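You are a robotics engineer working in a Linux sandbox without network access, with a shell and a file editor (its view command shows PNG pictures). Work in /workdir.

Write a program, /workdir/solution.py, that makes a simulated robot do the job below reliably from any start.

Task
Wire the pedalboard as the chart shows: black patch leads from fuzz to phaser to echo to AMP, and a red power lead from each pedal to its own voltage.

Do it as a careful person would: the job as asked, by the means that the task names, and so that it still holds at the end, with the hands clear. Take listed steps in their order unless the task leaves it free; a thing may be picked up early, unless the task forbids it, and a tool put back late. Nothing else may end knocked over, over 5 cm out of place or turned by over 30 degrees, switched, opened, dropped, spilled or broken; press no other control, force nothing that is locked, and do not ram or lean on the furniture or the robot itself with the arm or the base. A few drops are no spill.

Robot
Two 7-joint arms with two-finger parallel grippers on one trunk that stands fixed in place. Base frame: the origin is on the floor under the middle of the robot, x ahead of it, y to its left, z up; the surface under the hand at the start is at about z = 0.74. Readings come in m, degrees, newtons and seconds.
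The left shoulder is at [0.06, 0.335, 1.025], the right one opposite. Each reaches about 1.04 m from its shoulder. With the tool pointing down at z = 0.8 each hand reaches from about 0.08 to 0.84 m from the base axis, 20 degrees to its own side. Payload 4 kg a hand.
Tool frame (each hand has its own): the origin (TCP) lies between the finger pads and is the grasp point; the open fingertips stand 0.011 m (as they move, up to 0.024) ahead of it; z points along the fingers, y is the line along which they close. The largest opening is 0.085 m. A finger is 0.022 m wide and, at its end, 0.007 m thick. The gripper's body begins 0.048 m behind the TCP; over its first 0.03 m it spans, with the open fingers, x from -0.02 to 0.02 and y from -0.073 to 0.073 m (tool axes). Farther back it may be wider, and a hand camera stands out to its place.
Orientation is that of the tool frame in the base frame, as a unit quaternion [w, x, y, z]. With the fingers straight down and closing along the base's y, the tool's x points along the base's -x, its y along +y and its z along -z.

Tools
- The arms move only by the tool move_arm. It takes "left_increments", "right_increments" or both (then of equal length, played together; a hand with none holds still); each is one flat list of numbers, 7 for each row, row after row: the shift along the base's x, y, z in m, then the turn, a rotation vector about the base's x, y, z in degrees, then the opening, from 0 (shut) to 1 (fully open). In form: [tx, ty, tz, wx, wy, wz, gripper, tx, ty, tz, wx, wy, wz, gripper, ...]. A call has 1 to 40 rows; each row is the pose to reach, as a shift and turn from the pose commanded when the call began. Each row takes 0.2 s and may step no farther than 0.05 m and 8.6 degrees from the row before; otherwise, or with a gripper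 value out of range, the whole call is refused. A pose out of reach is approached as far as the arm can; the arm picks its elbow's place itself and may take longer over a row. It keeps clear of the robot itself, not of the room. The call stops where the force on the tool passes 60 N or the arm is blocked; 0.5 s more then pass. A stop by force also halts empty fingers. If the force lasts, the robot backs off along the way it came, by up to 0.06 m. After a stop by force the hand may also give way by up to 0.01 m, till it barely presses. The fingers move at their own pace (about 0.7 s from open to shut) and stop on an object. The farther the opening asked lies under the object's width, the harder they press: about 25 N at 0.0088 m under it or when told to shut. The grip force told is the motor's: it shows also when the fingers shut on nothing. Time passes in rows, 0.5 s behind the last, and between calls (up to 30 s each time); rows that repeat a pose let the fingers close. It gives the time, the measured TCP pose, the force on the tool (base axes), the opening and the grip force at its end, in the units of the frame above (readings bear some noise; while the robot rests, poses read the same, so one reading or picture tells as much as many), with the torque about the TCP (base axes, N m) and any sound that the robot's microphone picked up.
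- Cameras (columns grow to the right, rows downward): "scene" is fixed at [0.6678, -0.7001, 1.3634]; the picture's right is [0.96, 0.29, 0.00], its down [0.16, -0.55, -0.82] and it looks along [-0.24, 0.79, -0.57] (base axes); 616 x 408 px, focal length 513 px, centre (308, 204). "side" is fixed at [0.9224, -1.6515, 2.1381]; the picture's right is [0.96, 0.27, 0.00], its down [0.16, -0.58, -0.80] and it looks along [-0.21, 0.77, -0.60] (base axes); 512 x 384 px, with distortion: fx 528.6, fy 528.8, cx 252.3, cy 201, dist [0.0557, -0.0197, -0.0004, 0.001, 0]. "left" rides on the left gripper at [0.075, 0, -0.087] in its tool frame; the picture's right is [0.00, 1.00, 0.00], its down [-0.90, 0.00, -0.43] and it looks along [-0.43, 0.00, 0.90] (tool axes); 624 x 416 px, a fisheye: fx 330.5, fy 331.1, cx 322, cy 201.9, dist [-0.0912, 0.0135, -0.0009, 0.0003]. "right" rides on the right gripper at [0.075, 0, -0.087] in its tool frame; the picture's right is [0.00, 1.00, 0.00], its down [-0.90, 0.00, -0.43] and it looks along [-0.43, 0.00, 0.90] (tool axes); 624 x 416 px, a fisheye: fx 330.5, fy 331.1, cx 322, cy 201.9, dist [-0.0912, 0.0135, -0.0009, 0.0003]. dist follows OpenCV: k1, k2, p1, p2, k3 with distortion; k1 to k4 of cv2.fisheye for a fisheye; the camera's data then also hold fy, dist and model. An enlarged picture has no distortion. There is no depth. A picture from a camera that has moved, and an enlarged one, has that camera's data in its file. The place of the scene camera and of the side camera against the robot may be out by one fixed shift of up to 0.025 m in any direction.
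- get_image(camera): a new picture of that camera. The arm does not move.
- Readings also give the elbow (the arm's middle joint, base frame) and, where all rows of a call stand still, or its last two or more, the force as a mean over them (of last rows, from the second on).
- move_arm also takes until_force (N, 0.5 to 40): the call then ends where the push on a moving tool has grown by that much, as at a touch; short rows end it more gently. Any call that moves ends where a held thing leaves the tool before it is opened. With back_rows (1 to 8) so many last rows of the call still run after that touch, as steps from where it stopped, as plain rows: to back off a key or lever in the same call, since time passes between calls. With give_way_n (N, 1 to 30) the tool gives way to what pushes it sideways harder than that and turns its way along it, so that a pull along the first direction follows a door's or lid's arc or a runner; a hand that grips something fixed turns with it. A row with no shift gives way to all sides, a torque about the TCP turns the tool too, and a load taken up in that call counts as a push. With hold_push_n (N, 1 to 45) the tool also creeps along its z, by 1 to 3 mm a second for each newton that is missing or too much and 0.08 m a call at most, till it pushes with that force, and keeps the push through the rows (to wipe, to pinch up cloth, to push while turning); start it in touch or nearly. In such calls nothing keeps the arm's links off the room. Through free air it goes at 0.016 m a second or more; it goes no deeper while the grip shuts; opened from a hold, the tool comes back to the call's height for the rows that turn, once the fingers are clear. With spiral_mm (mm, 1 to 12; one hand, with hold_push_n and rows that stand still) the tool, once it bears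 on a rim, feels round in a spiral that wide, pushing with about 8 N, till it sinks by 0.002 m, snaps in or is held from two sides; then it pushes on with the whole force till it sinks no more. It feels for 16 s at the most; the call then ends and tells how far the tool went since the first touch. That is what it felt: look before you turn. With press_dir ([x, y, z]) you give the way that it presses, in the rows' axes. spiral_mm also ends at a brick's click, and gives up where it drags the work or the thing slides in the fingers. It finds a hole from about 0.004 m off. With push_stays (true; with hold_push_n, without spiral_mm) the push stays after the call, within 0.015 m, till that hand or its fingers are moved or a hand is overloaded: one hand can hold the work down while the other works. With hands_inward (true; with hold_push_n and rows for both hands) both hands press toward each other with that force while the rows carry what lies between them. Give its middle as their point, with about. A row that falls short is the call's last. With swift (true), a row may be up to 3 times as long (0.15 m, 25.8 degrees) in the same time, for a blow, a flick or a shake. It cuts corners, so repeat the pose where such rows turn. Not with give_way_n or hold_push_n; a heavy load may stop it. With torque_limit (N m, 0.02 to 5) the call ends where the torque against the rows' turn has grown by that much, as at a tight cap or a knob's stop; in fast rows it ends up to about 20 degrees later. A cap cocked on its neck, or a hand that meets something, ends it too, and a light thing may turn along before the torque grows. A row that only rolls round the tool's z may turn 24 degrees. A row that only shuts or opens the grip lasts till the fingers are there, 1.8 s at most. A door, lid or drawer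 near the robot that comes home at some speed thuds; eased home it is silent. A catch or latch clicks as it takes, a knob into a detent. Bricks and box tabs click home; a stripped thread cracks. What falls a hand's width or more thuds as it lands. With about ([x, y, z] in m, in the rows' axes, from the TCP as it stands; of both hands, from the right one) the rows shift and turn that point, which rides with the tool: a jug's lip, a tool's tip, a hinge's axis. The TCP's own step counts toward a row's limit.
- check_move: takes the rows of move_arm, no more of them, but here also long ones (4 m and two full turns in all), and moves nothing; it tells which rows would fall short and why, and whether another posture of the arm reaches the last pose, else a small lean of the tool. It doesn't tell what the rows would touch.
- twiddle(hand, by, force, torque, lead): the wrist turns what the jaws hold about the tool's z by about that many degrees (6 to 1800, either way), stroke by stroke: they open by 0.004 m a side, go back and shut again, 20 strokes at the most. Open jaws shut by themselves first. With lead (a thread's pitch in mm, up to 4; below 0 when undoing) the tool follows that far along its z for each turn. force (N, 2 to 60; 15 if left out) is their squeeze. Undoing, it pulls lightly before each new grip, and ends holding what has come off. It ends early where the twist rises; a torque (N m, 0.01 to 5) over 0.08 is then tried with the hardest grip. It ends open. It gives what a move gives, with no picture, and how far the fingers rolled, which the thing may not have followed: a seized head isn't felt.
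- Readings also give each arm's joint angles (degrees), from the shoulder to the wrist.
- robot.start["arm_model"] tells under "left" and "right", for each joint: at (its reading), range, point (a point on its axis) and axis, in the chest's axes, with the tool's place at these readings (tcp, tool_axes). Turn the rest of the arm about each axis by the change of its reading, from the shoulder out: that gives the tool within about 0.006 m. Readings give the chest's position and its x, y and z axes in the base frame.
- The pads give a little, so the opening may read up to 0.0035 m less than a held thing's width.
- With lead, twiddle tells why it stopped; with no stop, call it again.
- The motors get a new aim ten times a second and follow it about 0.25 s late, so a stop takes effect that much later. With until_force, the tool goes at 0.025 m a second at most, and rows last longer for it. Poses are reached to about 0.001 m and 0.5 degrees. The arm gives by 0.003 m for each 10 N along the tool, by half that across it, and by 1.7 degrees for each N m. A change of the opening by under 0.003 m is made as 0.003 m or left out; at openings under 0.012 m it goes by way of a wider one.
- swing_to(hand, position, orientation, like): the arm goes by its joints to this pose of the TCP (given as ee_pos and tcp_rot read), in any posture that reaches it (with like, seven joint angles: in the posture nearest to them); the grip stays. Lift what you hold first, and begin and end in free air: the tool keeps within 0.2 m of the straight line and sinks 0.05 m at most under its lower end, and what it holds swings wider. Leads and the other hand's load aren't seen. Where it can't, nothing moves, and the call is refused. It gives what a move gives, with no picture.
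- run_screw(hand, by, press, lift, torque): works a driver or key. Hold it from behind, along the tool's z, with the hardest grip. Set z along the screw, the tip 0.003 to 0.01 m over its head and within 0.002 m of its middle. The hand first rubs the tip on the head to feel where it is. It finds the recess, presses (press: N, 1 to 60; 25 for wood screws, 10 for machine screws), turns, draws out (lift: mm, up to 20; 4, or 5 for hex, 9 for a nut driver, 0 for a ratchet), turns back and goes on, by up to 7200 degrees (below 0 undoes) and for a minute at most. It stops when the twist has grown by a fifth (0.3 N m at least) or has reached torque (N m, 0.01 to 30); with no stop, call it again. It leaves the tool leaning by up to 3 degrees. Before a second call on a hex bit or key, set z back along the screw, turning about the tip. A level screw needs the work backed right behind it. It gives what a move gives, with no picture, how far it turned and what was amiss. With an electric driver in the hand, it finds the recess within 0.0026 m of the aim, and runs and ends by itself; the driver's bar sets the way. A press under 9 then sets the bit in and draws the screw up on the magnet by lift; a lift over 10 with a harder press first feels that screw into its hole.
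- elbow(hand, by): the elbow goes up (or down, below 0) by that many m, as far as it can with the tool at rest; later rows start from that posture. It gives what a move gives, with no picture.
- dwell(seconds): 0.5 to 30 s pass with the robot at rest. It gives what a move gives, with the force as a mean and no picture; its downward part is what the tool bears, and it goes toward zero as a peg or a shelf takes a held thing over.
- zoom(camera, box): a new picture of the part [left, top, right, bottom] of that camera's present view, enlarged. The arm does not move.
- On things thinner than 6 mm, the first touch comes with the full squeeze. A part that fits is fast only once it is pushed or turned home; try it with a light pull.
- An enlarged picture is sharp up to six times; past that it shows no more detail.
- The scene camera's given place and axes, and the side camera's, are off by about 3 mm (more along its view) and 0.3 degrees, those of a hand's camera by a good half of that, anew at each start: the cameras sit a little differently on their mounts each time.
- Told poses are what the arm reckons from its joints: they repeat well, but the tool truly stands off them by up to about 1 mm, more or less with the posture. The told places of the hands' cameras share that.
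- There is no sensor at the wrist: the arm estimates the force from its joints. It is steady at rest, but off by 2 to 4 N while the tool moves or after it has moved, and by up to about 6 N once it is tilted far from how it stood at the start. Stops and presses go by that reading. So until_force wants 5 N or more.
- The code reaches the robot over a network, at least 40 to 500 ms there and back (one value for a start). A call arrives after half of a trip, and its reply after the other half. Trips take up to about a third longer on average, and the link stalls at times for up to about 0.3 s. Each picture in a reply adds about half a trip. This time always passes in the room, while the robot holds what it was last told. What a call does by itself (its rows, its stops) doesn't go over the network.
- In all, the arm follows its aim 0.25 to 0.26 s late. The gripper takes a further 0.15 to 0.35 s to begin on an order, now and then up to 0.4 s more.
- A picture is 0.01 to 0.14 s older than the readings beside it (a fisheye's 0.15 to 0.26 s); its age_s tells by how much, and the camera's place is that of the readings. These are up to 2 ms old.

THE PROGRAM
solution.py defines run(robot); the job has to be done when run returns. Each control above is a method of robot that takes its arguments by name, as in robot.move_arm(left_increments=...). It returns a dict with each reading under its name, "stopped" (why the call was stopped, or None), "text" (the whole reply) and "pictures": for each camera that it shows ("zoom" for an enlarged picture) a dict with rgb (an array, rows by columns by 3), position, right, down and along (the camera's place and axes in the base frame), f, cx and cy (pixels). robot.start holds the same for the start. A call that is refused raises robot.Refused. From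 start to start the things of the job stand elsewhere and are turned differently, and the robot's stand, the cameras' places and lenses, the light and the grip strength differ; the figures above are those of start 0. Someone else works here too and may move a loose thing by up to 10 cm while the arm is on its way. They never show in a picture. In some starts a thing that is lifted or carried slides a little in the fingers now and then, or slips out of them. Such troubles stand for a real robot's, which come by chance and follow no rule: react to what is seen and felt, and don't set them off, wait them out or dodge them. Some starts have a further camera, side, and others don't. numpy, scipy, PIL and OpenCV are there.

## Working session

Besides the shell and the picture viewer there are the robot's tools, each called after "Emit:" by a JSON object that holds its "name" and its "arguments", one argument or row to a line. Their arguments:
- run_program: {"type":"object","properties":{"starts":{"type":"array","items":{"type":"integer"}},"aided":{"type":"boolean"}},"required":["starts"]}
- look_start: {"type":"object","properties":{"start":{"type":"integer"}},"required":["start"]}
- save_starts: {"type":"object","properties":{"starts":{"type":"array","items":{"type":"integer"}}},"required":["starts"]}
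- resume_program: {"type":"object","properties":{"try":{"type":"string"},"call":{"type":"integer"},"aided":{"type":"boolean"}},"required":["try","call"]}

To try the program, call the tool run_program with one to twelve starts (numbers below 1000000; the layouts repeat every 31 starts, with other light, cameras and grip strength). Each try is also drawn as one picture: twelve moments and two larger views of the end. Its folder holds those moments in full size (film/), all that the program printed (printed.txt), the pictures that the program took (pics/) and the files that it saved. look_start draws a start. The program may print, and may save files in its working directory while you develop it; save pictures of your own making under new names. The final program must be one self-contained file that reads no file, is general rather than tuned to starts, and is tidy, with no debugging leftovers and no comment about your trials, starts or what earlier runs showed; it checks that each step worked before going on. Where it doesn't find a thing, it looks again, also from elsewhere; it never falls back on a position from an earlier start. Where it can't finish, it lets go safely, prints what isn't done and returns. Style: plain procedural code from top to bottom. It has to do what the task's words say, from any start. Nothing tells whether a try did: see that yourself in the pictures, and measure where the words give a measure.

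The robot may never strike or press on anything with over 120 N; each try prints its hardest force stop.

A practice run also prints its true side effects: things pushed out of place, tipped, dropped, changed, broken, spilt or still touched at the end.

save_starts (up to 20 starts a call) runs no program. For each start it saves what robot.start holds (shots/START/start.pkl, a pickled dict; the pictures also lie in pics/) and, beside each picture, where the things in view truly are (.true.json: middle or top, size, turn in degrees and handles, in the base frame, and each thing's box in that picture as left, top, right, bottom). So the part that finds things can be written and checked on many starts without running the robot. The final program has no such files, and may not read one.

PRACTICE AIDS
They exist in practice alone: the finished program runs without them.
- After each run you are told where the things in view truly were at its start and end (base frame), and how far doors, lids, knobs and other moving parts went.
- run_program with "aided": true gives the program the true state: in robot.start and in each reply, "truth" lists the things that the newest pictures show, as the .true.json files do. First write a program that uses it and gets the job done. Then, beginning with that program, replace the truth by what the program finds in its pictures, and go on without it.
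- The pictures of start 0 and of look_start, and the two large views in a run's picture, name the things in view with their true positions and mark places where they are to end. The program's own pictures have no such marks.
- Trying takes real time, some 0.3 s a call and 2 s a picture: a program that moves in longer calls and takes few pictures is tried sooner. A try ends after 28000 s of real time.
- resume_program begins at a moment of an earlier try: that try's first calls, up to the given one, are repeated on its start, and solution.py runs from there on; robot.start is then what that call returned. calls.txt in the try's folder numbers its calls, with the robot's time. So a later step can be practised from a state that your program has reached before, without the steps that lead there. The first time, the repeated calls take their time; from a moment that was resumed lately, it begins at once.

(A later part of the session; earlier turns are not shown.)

View /tmp/a.png

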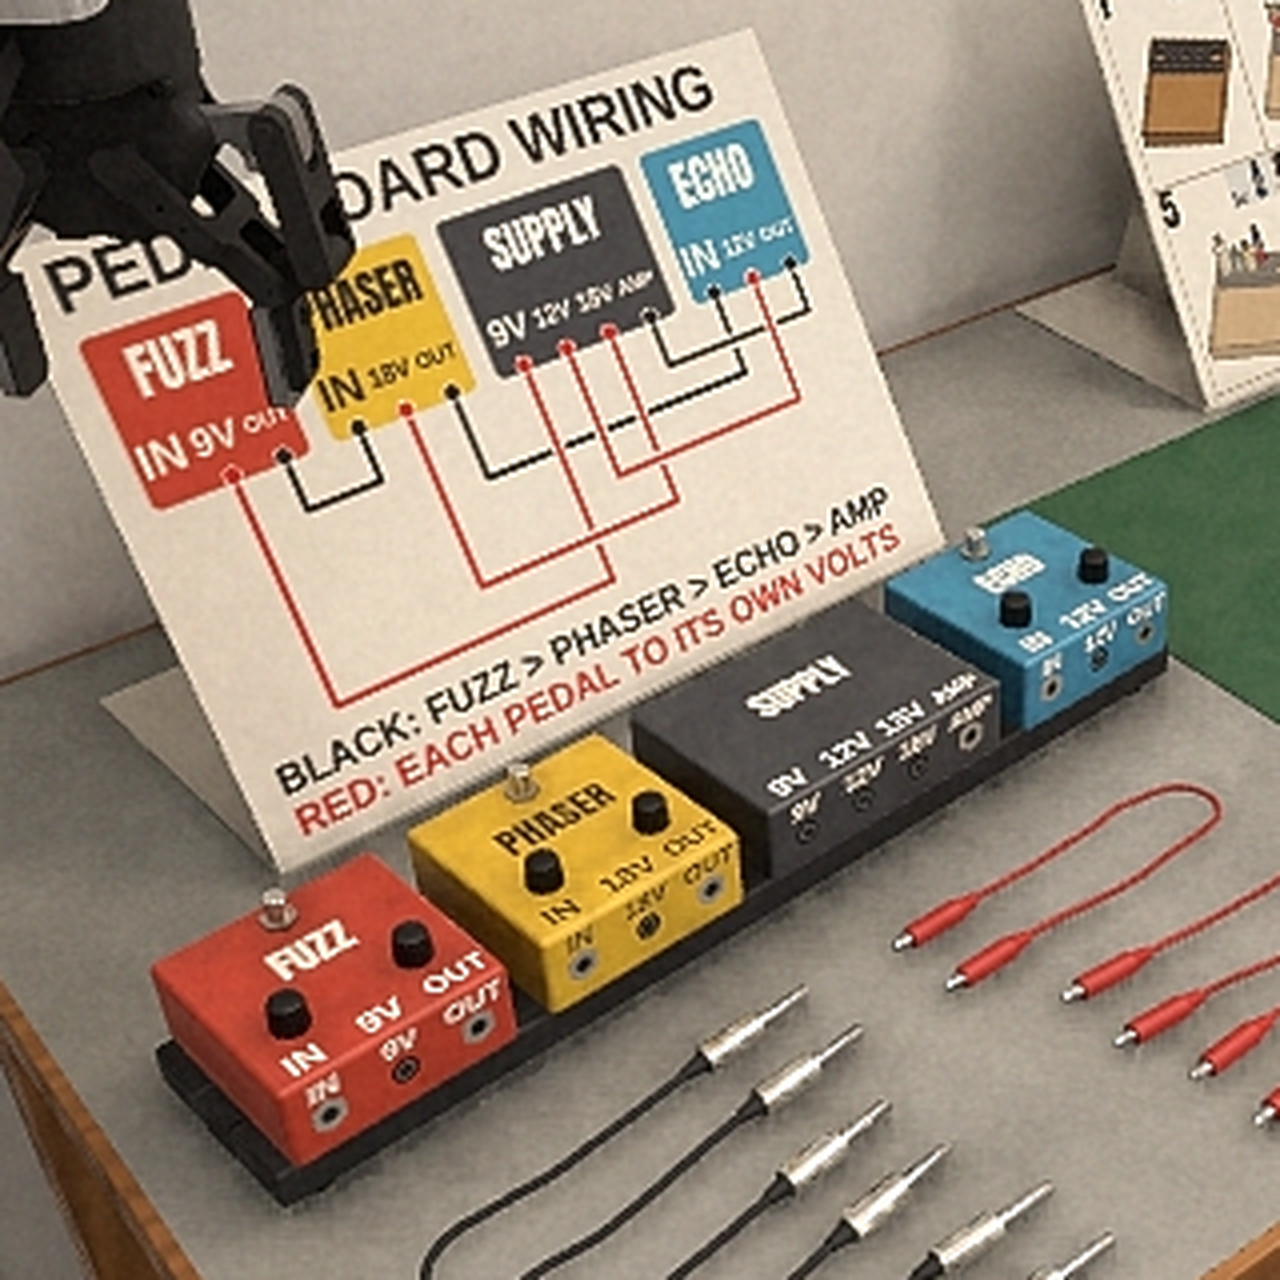

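Emit:
{"name": "save_starts", "arguments": {
  "starts": [16,17,18,19,20,21,22,23,24,25,26,27,28,29,30]
}}

```text
shots/16: start.pkl, pics/000_scene.true.json, pics/000_right.true.json, pics/000_left.true.json, pics/000_side.true.json
shots/17: start.pkl, pics/000_scene.true.json, pics/000_right.true.json, pics/000_left.true.json, pics/000_side.true.json
shots/18: start.pkl, pics/000_scene.true.json, pics/000_right.true.json, pics/000_left.true.json, pics/000_side.true.json
shots/19: start.pkl, pics/000_scene.true.json, pics/000_right.true.json, pics/000_left.true.json, pics/000_side.true.json
shots/20: start.pkl, pics/000_scene.true.json, pics/000_right.true.json, pics/000_left.true.json, pics/000_side.true.json
shots/21: start.pkl, pics/000_scene.true.json, pics/000_right.true.json, pics/000_left.true.json, pics/000_side.true.json
shots/22: start.pkl, pics/000_scene.true.json, pics/000_right.true.json, pics/000_left.true.json, pics/000_side.true.json
shots/23: start.pkl, pics/000_scene.true.json, pics/000_right.true.json, pics/000_left.true.json, pics/000_side.true.json
shots/24: start.pkl, pics/000_scene.true.json, pics/000_right.true.json, pics/000_left.true.json, pics/000_side.true.json
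shots/25: start.pkl, pics/000_scene.true.json, pics/000_right.true.json, pics/000_left.true.json, pics/000_side.true.json
shots/26: start.pkl, pics/000_scene.true.json, pics/000_right.true.json, pics/000_left.true.json, pics/000_side.true.json
shots/27: start.pkl, pics/000_scene.true.json, pics/000_right.true.json, pics/000_left.true.json, pics/000_side.true.json
shots/28: start.pkl, pics/000_scene.true.json, pics/000_right.true.json, pics/000_left.true.json, pics/000_side.true.json
shots/29: start.pkl, pics/000_scene.true.json, pics/000_right.true.json, pics/000_left.true.json, pics/000_side.true.json
shots/30: start.pkl, pics/000_scene.true.json, pics/000_right.true.json, pics/000_left.true.json, pics/000_side.true.json
```

```bash
mkdir -p /workdir/dev && cd /workdir/dev && cat > geo.py <<'EOF'
import numpy as np, cv2
from scipy.spatial.transform import Rotation as Rot

def project(pic, pts):
    d = np.asarray(pts, float) - np.asarray(pic['position'])
    x, y, z = d @ np.asarray(pic['right']), d @ np.asarray(pic['down']), d @ np.asarray(pic['along'])
    f = pic['f']; fy = pic.get('fy', f)
    if pic.get('model') == 'fisheye':
        r = np.hypot(x, y) + 1e-12
        t = np.arctan2(r, z); k = pic['dist']; t2 = t * t
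        s = t * (1 + t2 * (k[0] + t2 * (k[1] + t2 * (k[2] + t2 * k[3])))) / r
        a, b = x * s, y * s
    else:
        z = np.maximum(z, 1e-6)
        a, b = x / z, y / z
        if pic.get('model') == 'radial':
            k1, k2, p1, p2, k3 = pic['dist']; r2 = np.minimum(a * a + b * b, 2.0)
            s = 1 + r2 * (k1 + r2 * (k2 + r2 * k3))
            a, b = a * s + 2 * p1 * a * b + p2 * (r2 + 2 * a * a), b * s + p1 * (r2 + 2 * b * b) + 2 * p2 * a * b
    return np.stack([f * a + pic['cx'], fy * b + pic['cy']], -1)

def rays(pic, uv):
    uv = np.asarray(uv, float)
    a = (uv[..., 0] - pic['cx']) / pic['f']; b = (uv[..., 1] - pic['cy']) / pic.get('fy', pic['f'])
    if pic.get('model') == 'fisheye':
        td = np.hypot(a, b) + 1e-12; t = td.copy(); k = pic['dist']
        for _ in range(12):
            t2 = t * t
            t = td / (1 + t2 * (k[0] + t2 * (k[1] + t2 * (k[2] + t2 * k[3]))))
        s = np.sin(t) / td; x, y, z = a * s, b * s, np.cos(t)
    else:
        x, y, z = a, b, np.ones_like(a)
    d = x[..., None] * np.asarray(pic['right']) + y[..., None] * np.asarray(pic['down']) + z[..., None] * np.asarray(pic['along'])
    return d / np.linalg.norm(d, axis=-1, keepdims=True)

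def on_plane(pic, uv, z):
    d = rays(pic, uv); p = np.asarray(pic['position'])
    return p + d * ((z - p[2]) / d[..., 2])[..., None]

def ortho(pic, origin, ex, ey, w, h, res):
    i, j = np.meshgrid(np.arange(w), np.arange(h))
    P = np.asarray(origin) + i[..., None] * res * np.asarray(ex) + j[..., None] * res * np.asarray(ey)
    uv = project(pic, P).astype(np.float32)
    return cv2.remap(pic['rgb'], uv[..., 0], uv[..., 1], cv2.INTER_CUBIC)
EOF
cat > t1.py <<'EOF'
from geo import *
import pickle
from PIL import Image
tiles=[]
for i in range(16):
    s=pickle.load(open(f'../shots/{i}/start.pkl','rb'))
    o=ortho(s['pictures']['scene'],[0.95,0.45,0.77],[0,-1,0],[-1,0,0],475,425,0.002)
    for x in np.arange(.2,.95,.1): o[int((0.95-x)/0.002),::4]=(255,0,255)
    for y in np.arange(-.4,.45,.1): o[::4,int((0.45-y)/0.002)]=(255,0,255) if abs(y)>.01 else (0,0,255)
    tiles.append(o)
Image.fromarray(np.vstack([np.hstack(tiles[k*4:k*4+4]) for k in range(4)])).save('/tmp/a.png')
EOF
python3 t1.py
```

```text
(no output)
```

View /tmp/a.png

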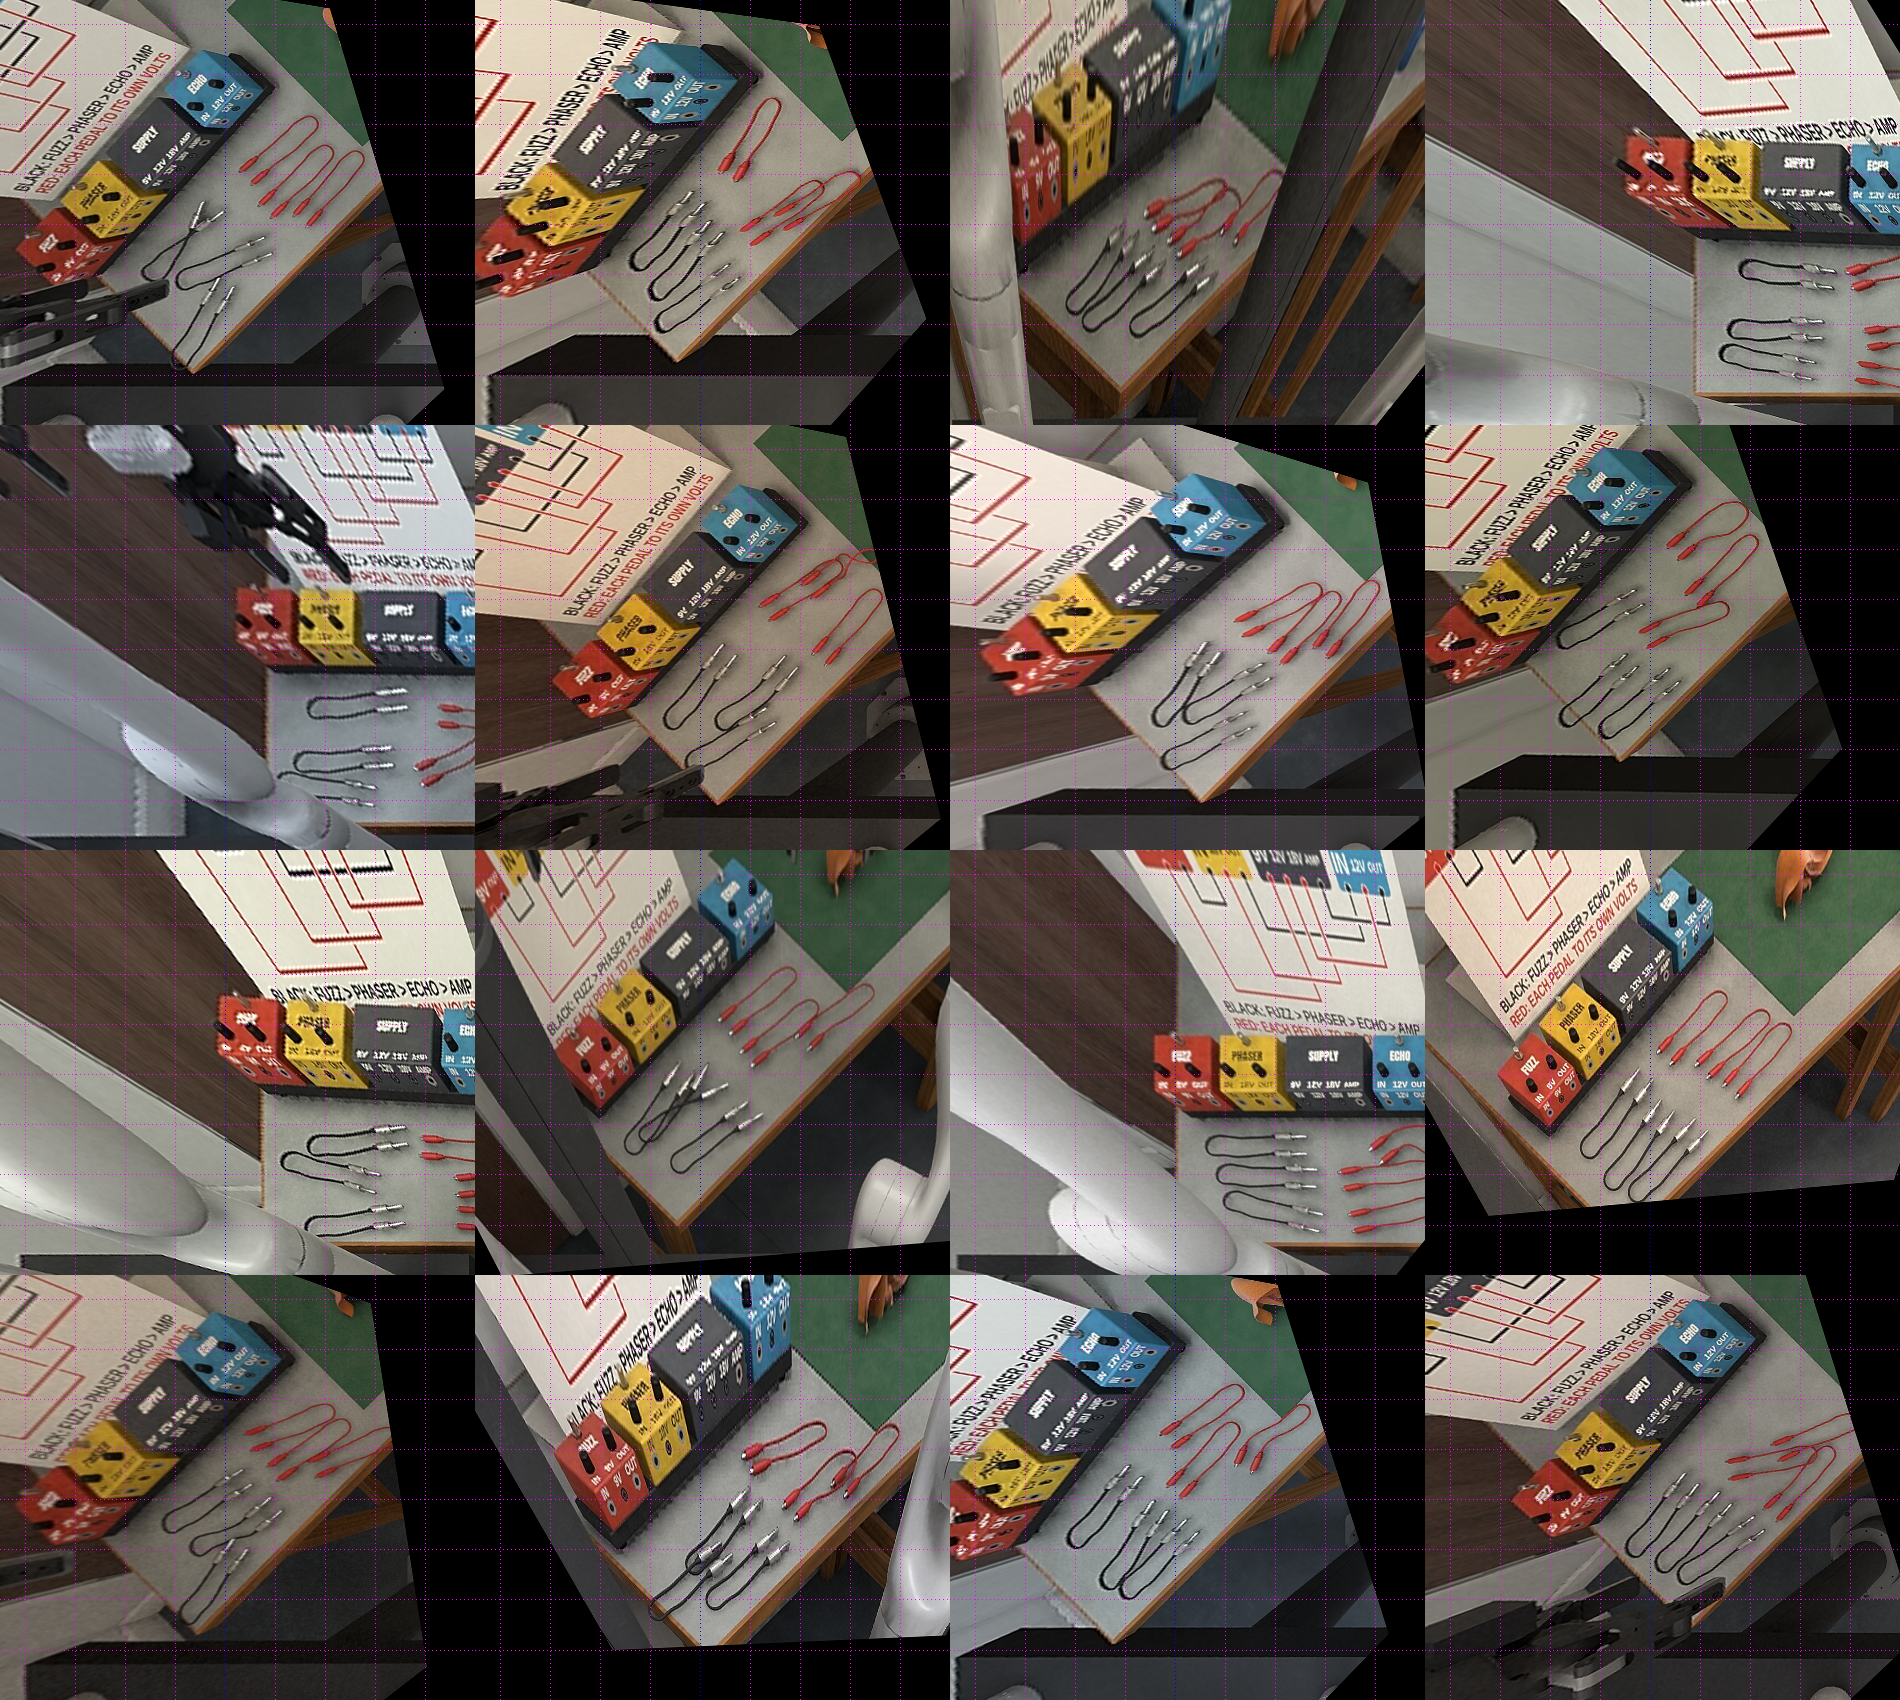

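```bash
cd /workdir/dev && cat > t1.py <<'EOF'
from geo import *
import pickle
from PIL import Image
tiles=[]
for i in range(16,31):
    s=pickle.load(open(f'../shots/{i}/start.pkl','rb'))
    o=ortho(s['pictures']['scene'],[0.95,0.35,0.745],[0,-1,0],[-1,0,0],400,320,0.0025)
    for x in np.arange(.2,.95,.1): o[int((0.95-x)/0.0025),::4]=(255,0,255)
    for y in np.arange(-.6,.35,.1): o[::4,int((0.35-y)/0.0025)]=(255,0,255) if abs(y)>.01 else (0,0,255)
    cv2.putText(o,str(i),(5,20),0,.7,(0,255,0),2)
    tiles.append(o); print(i,list(s['pictures']),s['left_ee_pos'],s['right_ee_pos'],s['chest position'], s['pictures']['left']['f'],s['pictures']['left']['rgb'].shape,s['pictures']['left'].get('model'))
tiles.append(tiles[0]*0)
Image.fromarray(np.vstack([np.hstack(tiles[k*4:k*4+4]) for k in range(4)])).save('/tmp/a.png')
EOF
python3 t1.py
```

```text
16 ['scene', 'right', 'left', 'side'] [0.4551, -0.063, 1.0929] [0.3913, -0.4901, 1.118] [0.0001, -0.0001, 1.0246] 330.5 (416, 624, 3) fisheye
17 ['scene', 'right', 'left', 'side'] [0.4449, 0.117, 1.0434] [0.4435, -0.3145, 1.0796] [0.0, 0.0001, 1.0248] 330.5 (416, 624, 3) fisheye
18 ['scene', 'right', 'left', 'side'] [0.5434, -0.0105, 1.0705] [0.4307, -0.4579, 1.0969] [0.0002, -0.0001, 1.025] 330.5 (416, 624, 3) fisheye
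19 ['scene', 'right', 'left', 'side'] [0.4368, 0.1455, 1.1108] [0.5072, -0.1949, 1.0217] [-0.0001, -0.0, 1.0248] 330.5 (416, 624, 3) fisheye
20 ['scene', 'right', 'left', 'side'] [0.4651, 0.2811, 1.0671] [0.4435, -0.122, 1.1075] [-0.0002, 0.0001, 1.0248] 330.5 (416, 624, 3) fisheye
21 ['scene', 'right', 'left', 'side'] [0.4683, 0.2764, 1.0644] [0.4378, -0.1402, 1.0756] [0.0, -0.0, 1.0247] 330.5 (416, 624, 3) fisheye
22 ['scene', 'right', 'left', 'side'] [0.4476, 0.1054, 1.1145] [0.514, -0.3596, 1.0098] [0.0, -0.0, 1.0247] 330.5 (416, 624, 3) fisheye
23 ['scene', 'right', 'left', 'side'] [0.5421, -0.0375, 1.0965] [0.4472, -0.6054, 1.0443] [0.0001, -0.0001, 1.0249] 330.5 (416, 624, 3) fisheye
24 ['scene', 'right', 'left', 'side'] [0.4575, 0.2925, 1.088] [0.4359, -0.1458, 1.0531] [0.0001, 0.0001, 1.0247] 330.5 (416, 624, 3) fisheye
25 ['scene', 'right', 'left', 'side'] [0.4772, 0.2595, 1.0271] [0.4492, -0.0963, 1.1067] [0.0, 0.0001, 1.0249] 330.5 (416, 624, 3) fisheye
26 ['scene', 'right', 'left', 'side'] [0.5104, 0.1854, 1.0386] [0.4288, -0.1649, 1.099] [-0.0001, -0.0002, 1.0248] 330.5 (416, 624, 3) fisheye
27 ['scene', 'right', 'left', 'side'] [0.5376, -0.0784, 1.011] [0.488, -0.5727, 1.0091] [-0.0, -0.0002, 1.0248] 330.5 (416, 624, 3) fisheye
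28 ['scene', 'right', 'left', 'side'] [0.4253, 0.1748, 1.0632] [0.4817, -0.2516, 1.0633] [0.0002, -0.0002, 1.0246] 330.5 (416, 624, 3) fisheye
29 ['scene', 'right', 'left', 'side'] [0.5058, 0.1985, 1.024] [0.4107, -0.207, 1.1111] [-0.0001, 0.0001, 1.0249] 330.5 (416, 624, 3) fisheye
30 ['scene', 'right', 'left', 'side'] [0.4217, 0.183, 1.105] [0.5002, -0.2139, 1.0236] [-0.0001, -0.0002, 1.0248] 330.5 (416, 624, 3) fisheye
```

View /tmp/a.png

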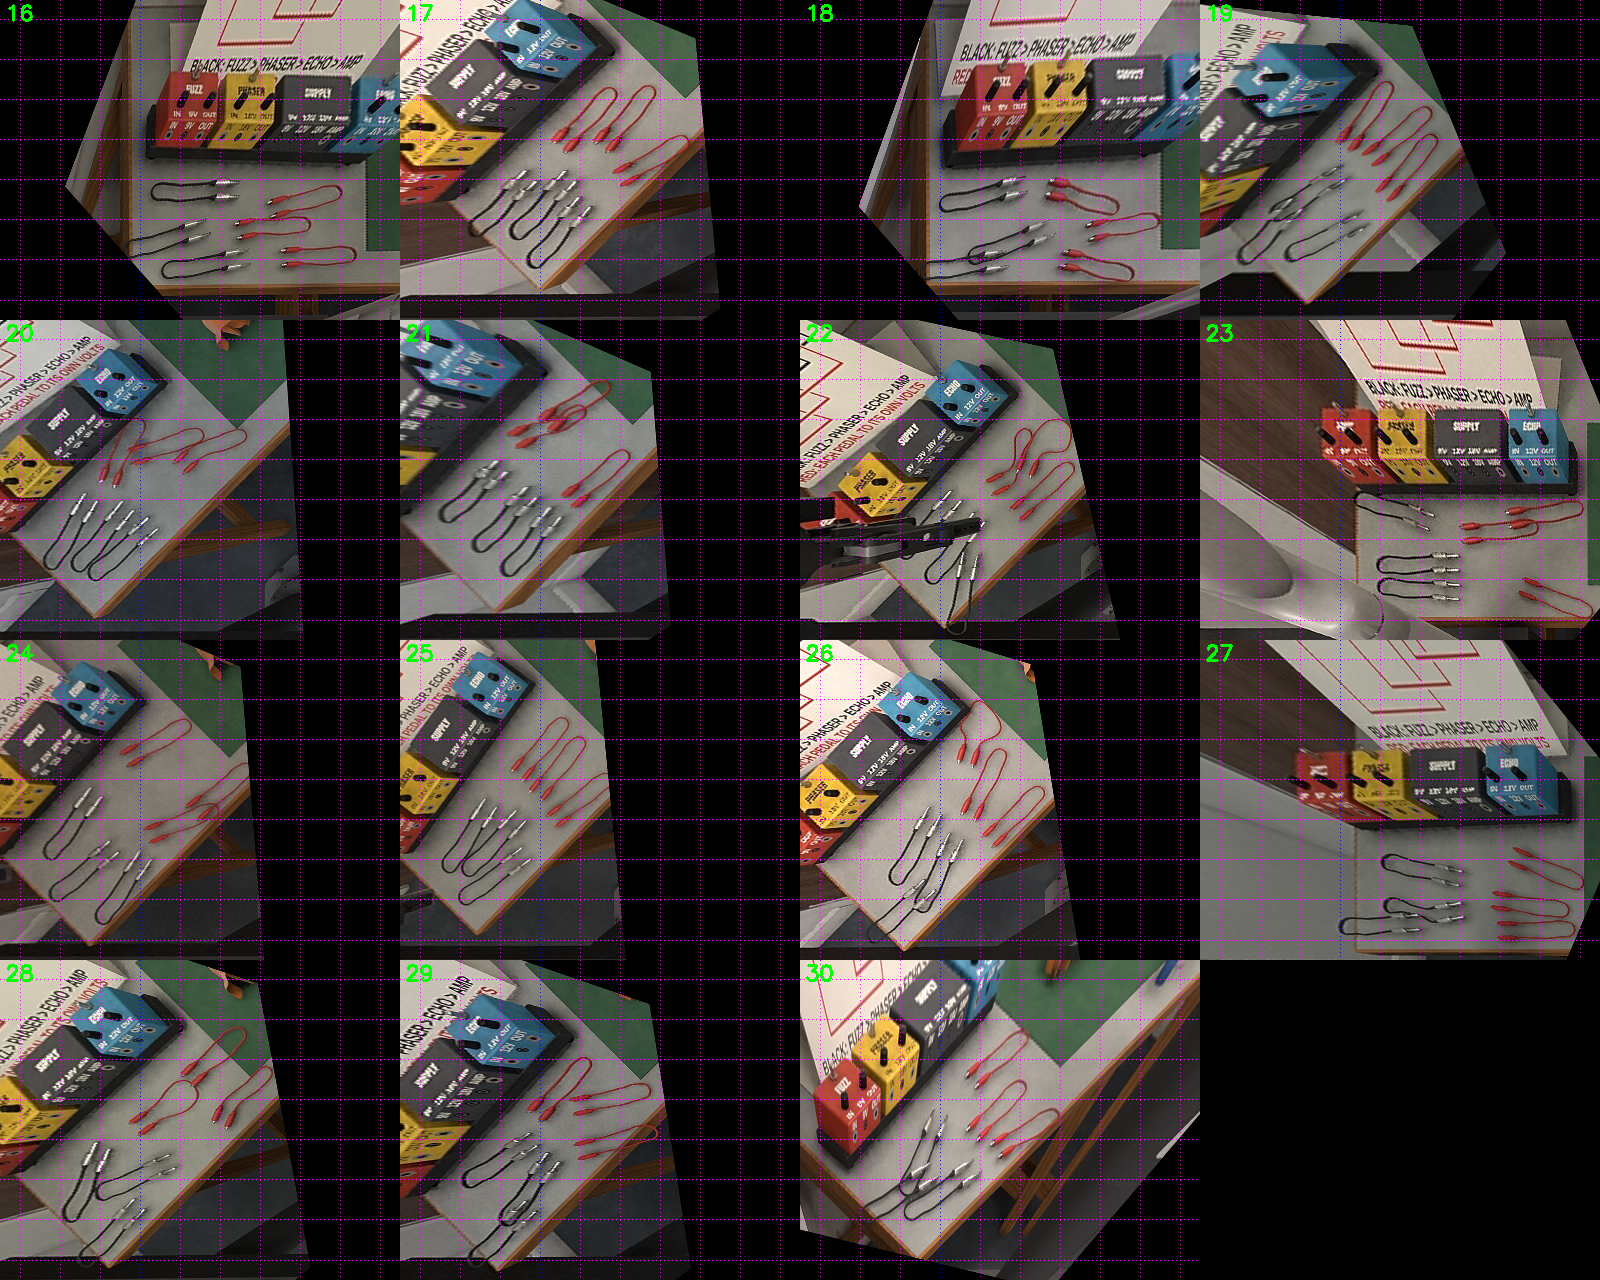

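```bash
cd /workdir/dev && cat > mot0.py <<'EOF'
import pickle, time
def quat_R(q): return Rot.from_quat([q[1], q[2], q[3], q[0]]).as_matrix()
def down(yaw, pitch=0.0):
    return Rot.from_euler('ZY', [yaw, -pitch], degrees=True).as_matrix() @ np.diag([-1.0, 1.0, -1.0])
class H:
    def __init__(s, robot):
        s.r = robot; s.last = robot.start; s.log = []
        s.cmd = {h: (np.array(robot.start[h + '_ee_pos']), quat_R(robot.start[h + '_tcp_rot'])) for h in ('left', 'right')}
        s.grip = {h: robot.start[h + '_finger_gap'] / 0.085 for h in ('left', 'right')}
    def go(s, h, p, R=None, gap=None, step=0.04, extra=0, **kw):
        p0, R0 = s.cmd[h]; R = R0 if R is None else R
        g = min(1, s.grip[h] if gap is None else gap / 0.085); s.grip[h] = g
        d = np.array(p) - p0; w = np.degrees(Rot.from_matrix(R @ R0.T).as_rotvec())
        n = int(max(1, np.ceil(np.linalg.norm(d) / step), np.ceil(np.linalg.norm(w) / 8)))
        rows = []
        for k in range(1, n + 1 + extra):
            t = min(1, k / n); rows += [*(d * t), *(w * t), g]
        r = s.r.move_arm(**{h + '_increments': [float(x) for x in rows]}, **kw)
        s.last = r
        s.cmd[h] = (np.array(p, float), R) if not r['stopped'] else (np.array(r[h + '_ee_pos']), quat_R(r[h + '_tcp_rot']))
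        print('go', h, np.round(p, 4), '->', r[h + '_ee_pos'], r[h + '_joint angles'], 'F', r[h + '_force'], 'gap', r[h + '_finger_gap'], r['stopped'], list(r['pictures']), r['clock'])
        s.log.append(r)
        return r
    def pic(s, c):
        r = s.r.get_image(camera=c); s.log.append(r); return r['pictures'][c]
    def zoom(s, c, box):
        r = s.r.zoom(camera=c, box=box); s.log.append(r); return r['pictures']['zoom']
    def save(s): pickle.dump(s.log, open('log.pkl', 'wb'))
EOF
cat > ex1.py <<'EOF'
def run(robot):
    h = H(robot)
    n = np.array([0.707, 0.707, 0]); u = np.array([0.707, -0.707, 0])
    c = np.array([0.60, 0.07, 0.0])
    r = h.go('right', [0.35, -0.45, 1.05])
    print(r['text']); print(r.keys())
    for k, (a, b, z) in enumerate([(0, -0.12, 0.98), (-0.17, -0.05, 0.86), (-0.06, -0.05, 0.86), (0.06, -0.05, 0.86), (0.17, -0.05, 0.86), (0.17, -0.03, 0.80)]):
        r = h.go('left', c + a * u + b * n + [0, 0, z], down(43), extra=1)
        p = h.pic('left')
        if k in (1, 3):
            z = h.zoom('left', [162, 60, 482, 273]); print({a: (b if a != 'rgb' else b.shape) for a, b in z.items()}); print(h.log[-1]['text'])
    h.save()
EOF
cat geo.py mot0.py ex1.py > ../solution.py
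```

```text
(no output)
```

Emit:
{"name": "run_program", "arguments": {
  "starts": [0],
  "aided": true
}}

```text
start 0: the program ran to its end; ended at 13 s after 15 calls; force stops 0; side effects: none; picture: runs/003_start0/film.png
truly, at the start (base frame, m): patch lead middle [0.26, 0.07, 0.743]; patch plug middle [0.342, -0.002, 0.746], turned -122.0 degrees; patch plug middle [0.36, 0.028, 0.746], turned 59.0 degrees; patch lead middle [0.4, 0.041, 0.743]; patch plug middle [0.425, -0.066, 0.746], turned -157.0 degrees; patch plug middle [0.458, -0.051, 0.746], turned -157.0 degrees; patch lead middle [0.432, 0.113, 0.747]; patch plug middle [0.504, 0.031, 0.746], turned -136.0 degrees; patch plug middle [0.515, 0.054, 0.748], turned -134.0 degrees; power lead middle [0.593, -0.231, 0.743]; power plug middle [0.508, -0.181, 0.745], turned 49.0 degrees; power plug middle [0.531, -0.155, 0.745], turned 49.0 degrees; power lead middle [0.607, -0.166, 0.743]; power plug middle [0.526, -0.11, 0.745], turned 45.0 degrees; power plug middle [0.551, -0.085, 0.745], turned 45.0 degrees; power lead middle [0.67, -0.131, 0.743]
truly, at the end (base frame, m): patch lead middle [0.26, 0.07, 0.743]; patch plug middle [0.342, -0.002, 0.746], turned -122.0 degrees; patch plug middle [0.36, 0.028, 0.746], turned 59.0 degrees; patch lead middle [0.4, 0.041, 0.743]; patch plug middle [0.425, -0.066, 0.746], turned -157.0 degrees; patch plug middle [0.458, -0.051, 0.746], turned -157.0 degrees; patch lead middle [0.432, 0.113, 0.747]; patch plug middle [0.504, 0.031, 0.746], turned -136.0 degrees; patch plug middle [0.515, 0.054, 0.748], turned -134.0 degrees; power lead middle [0.593, -0.231, 0.743]; power plug middle [0.508, -0.181, 0.745], turned 49.0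 degrees; power plug middle [0.531, -0.155, 0.745], turned 49.0 degrees; power lead middle [0.607, -0.166, 0.743]; power plug middle [0.526, -0.11, 0.745], turned 45.0 degrees; power plug middle [0.551, -0.085, 0.745], turned 45.0 degrees; power lead middle [0.67, -0.131, 0.743]
e: 0.0
left_joint angles: [0.8, 17.7, -34.0, 84.7, 9.9, 80.7, 144.9]
left_elbow: [0.1851, 0.335, 1.427]
right_ee_pos: [0.3502, -0.4507, 1.0505]
right_tcp_rot: [0.002, -0.001, 1.0, 0.001]
right_force: [1.2, -1.7, 1.0]
right_wrist_torque: [0.46, 0.19, -0.11]
right_finger_gap: 0.0851
right_grasp_force: 0.0
right_joint angles: [-92.5, 22.2, -92.4, 102.7, 22.5, 78.9, 175.6]
right_elbow: [0.0409, -0.4819, 1.417]
right joints allow a turn about the tool's z of: [360.0, -50.0]
chest position: [-0.0, -0.0001, 1.0248]
chest axes: [[1.0, 0.0, 0.0], [0.0, 1.0, 0.0], [0.0, 0.0, 1.0]]
dict_keys(['stopped', 'text', 'clock', 'left_ee_pos', 'left_tcp_rot', 'left_force', 'left_wrist_torque', 'left_finger_gap', 'left_grasp_force', 'left_joint angles', 'left_elbow', 'right_ee_pos', 'right_tcp_rot', 'right_force', 'right_wrist_torque', 'right_finger_gap', 'right_grasp_force', 'right_joint angles', 'right_elbow', "right joints allow a turn about the tool's z of", 'chest position', 'chest axes', 'truth', 'pictures'])
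go left [ 0.5152 -0.0148  0.98  ] -> [0.5151, -0.0147, 0.9799] [26.7, 40.4, -21.7, 62.8, 14.3, 79.0, 90.7] F [-0.5, 0.0, 1.6] gap 0.0851 None [] 4.3
go left [0.4445 0.1548 0.86  ] -> [0.4444, 0.1551, 0.8604] [8.6, 30.7, -22.3, 106.5, 15.7, 45.5, 97.9] F [0.2, -0.7, 1.9] gap 0.0851 None [] 6.4
{'position': array([0.3884, 0.1043, 0.9476]), 'right': array([-0.681 ,  0.7323, -0.005 ]), 'down': array([0.6588, 0.6157, 0.4324]), 'along': array([ 0.3197,  0.2912, -0.9017]), 'f': 523.5, 'cx': 311.8, 'cy': 385.9, 'age_s': 0.259, 'rgb': (624, 624, 3)}
1.58 times; it has an f, cx and cy of its own
go left [0.5222 0.0771 0.86  ] -> [0.5224, 0.0774, 0.8597] [16.9, 41.6, -19.9, 84.6, 15.7, 56.5, 96.2] F [2.4, 0.5, -0.1] gap 0.0851 None [] 8.0
go left [ 0.6071 -0.0078  0.86  ] -> [0.6069, -0.0078, 0.8602] [24.4, 56.3, -18.8, 52.8, 16.2, 72.9, 97.1] F [0.6, -0.6, 0.6] gap 0.0851 None [] 9.4
{'position': array([ 0.551 , -0.0585,  0.9473]), 'right': array([-0.6816,  0.7317, -0.0018]), 'down': array([0.6601, 0.616 , 0.4299]), 'along': array([ 0.3157,  0.2918, -0.9029]), 'f': 523.5, 'cx': 311.8, 'cy': 385.9, 'age_s': 0.239, 'rgb': (624, 624, 3)}
1.58 times; it has an f, cx and cy of its own
go left [ 0.6848 -0.0855  0.86  ] -> [0.6641, -0.0651, 0.8596] [32.7, 77.4, -16.7, 3.7, 16.5, 98.7, 103.4] F [1.1, 0.9, -0.8] gap 0.0851 None [] 11.6
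go left [ 0.699  -0.0714  0.8   ] -> [0.6784, -0.0507, 0.7992] [29.8, 77.8, -16.7, 14.4, 16.4, 88.0, 103.2] F [0.9, -2.0, 1.5] gap 0.0851 None [] 13.0
```

```bash
cd /workdir; ls -R runs/003_start0 | head -70; cat runs/003_start0/calls.txt | cut -c1-200; head -c 1500 runs/003_start0/printed.txt
cat > dev/mont.py <<'EOF'
import sys, numpy as np
from PIL import Image, ImageDraw
def mont(ims, cols, out='/tmp/a.png', labels=None, scale=1):
    ims=[np.array(Image.open(i).convert('RGB')) if isinstance(i,str) else i for i in ims]
    H=max(i.shape[0] for i in ims);W=max(i.shape[1] for i in ims)
    o=np.zeros((H*(-(-len(ims)//cols)),W*cols,3),np.uint8)
    for k,i in enumerate(ims):
        if i.ndim==2: i=np.dstack([i]*3)
        o[k//cols*H:k//cols*H+i.shape[0],k%cols*W:k%cols*W+i.shape[1]]=i
    im=Image.fromarray(o)
    if scale!=1: im=im.resize((int(im.width*scale),int(im.height*scale)),Image.LANCZOS)
    if labels:
        d=ImageDraw.Draw(im)
        for k,l in enumerate(labels): d.text((k%cols*W*scale+3,k//cols*H*scale+3),str(l),fill=(0,255,0))
    im.save(out)
if __name__=='__main__':
    mont(sys.argv[3:],int(sys.argv[1]),labels=[f.split('/')[-1] for f in sys.argv[3:]],scale=float(sys.argv[2]))
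EOF
python3 dev/mont.py 3 1 $(ls runs/003_start0/pics/*.png | grep -v 000_)
```

```text
runs/003_start0:
calls.txt
film
film.png
log.pkl
pics
printed.txt
solution.py

runs/003_start0/film:
00_0s.png
01_0s.png
02_6s.png
03_6s.png
04_6s.png
05_6s.png
06_12s.png
07_12s.png
08_12s.png
09_12s.png
10_13s.png
11_13s.png

runs/003_start0/pics:
000_left.json
000_left.png
000_right.json
000_right.png
000_scene.json
000_scene.png
000_side.json
000_side.png
003_left.json
003_left.png
006_left.json
006_left.png
007_zoom.json
007_zoom.png
009_left.json
009_left.png
011_left.json
011_left.png
012_zoom.json
012_zoom.png
015_left.json
015_left.png
017_left.json
017_left.png
1 2.3 s move_arm
2 4.3 s move_arm
3 4.4 s get_image
4 6.4 s move_arm
5 6.4 s get_image
6 6.5 s zoom
7 8.0 s move_arm
8 8.0 s get_image
9 9.4 s move_arm
10 9.5 s get_image
11 9.6 s zoom
12 11.6 s move_arm
13 11.6 s get_image
14 13.0 s move_arm
15 13.1 s get_image
go right [ 0.35 -0.45  1.05] -> [0.3502, -0.4507, 1.0505] [-92.5, 22.2, -92.4, 102.7, 22.5, 78.9, 175.6] F [1.2, -1.7, 1.0] gap 0.0851 None [] 2.3
clock: 2.3
left_ee_pos: [0.4344, 0.1506, 1.0672]
left_tcp_rot: [0.0, 0.0, 1.0, 0.0]
left_force: [0.3, -0.2, 1.6]
left_wrist_torque: [0.03, 0.11, -0.08]
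left_finger_gap: 0.0851
left_grasp_force: 0.0
left_joint angles: [0.8, 17.7, -34.0, 84.7, 9.9, 80.7, 144.9]
left_elbow: [0.1851, 0.335, 1.427]
right_ee_pos: [0.3502, -0.4507, 1.0505]
right_tcp_rot: [0.002, -0.001, 1.0, 0.001]
right_force: [1.2, -1.7, 1.0]
right_wrist_torque: [0.46, 0.19, -0.11]
right_finger_gap: 0.0851
right_grasp_force: 0.0
right_joint angles: [-92.5, 22.2, -92.4, 102.7, 22.5, 78.9, 175.6]
right_elbow: [0.0409, -0.4819, 1.417]
right joints allow a turn about the tool's z of: [360.0, -50.0]
chest position: [-0.0, -0.0001, 1.0248]
chest axes: [[1.0, 0.0, 0.0], [0.0, 1.0, 0.0], [0.0, 0.0, 1.0]]
dict_keys(['stopped', 'text', 'clock', 'left_ee_pos', 'left_tcp_rot', 'left_force', 'left_wrist_torque', 'left_finger_gap', 'left_grasp_force', 'left_joint angles', 'left_elbow', 'right_ee_pos', 'right_tcp_rot', 'right_force', 'right_wrist_torque', 'right_finger_gap', 'right_grasp_force', 'right_joint angles', 'right_elbow', "right joints allow a turn about the tool's z of", 'chest position', 'chest axes', 'truth', 'pictures'])
go left [ 0.5152 -0.0148  0.98  ] -> [0.5151, -0.0147, 0.9799] [26.7, 40.4, -21.7, 62.8, 14.3, 79.0, 90.7] F [-0.5, 0.0, 1.6] gap 0.0851 None [] 4.3
go 
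```

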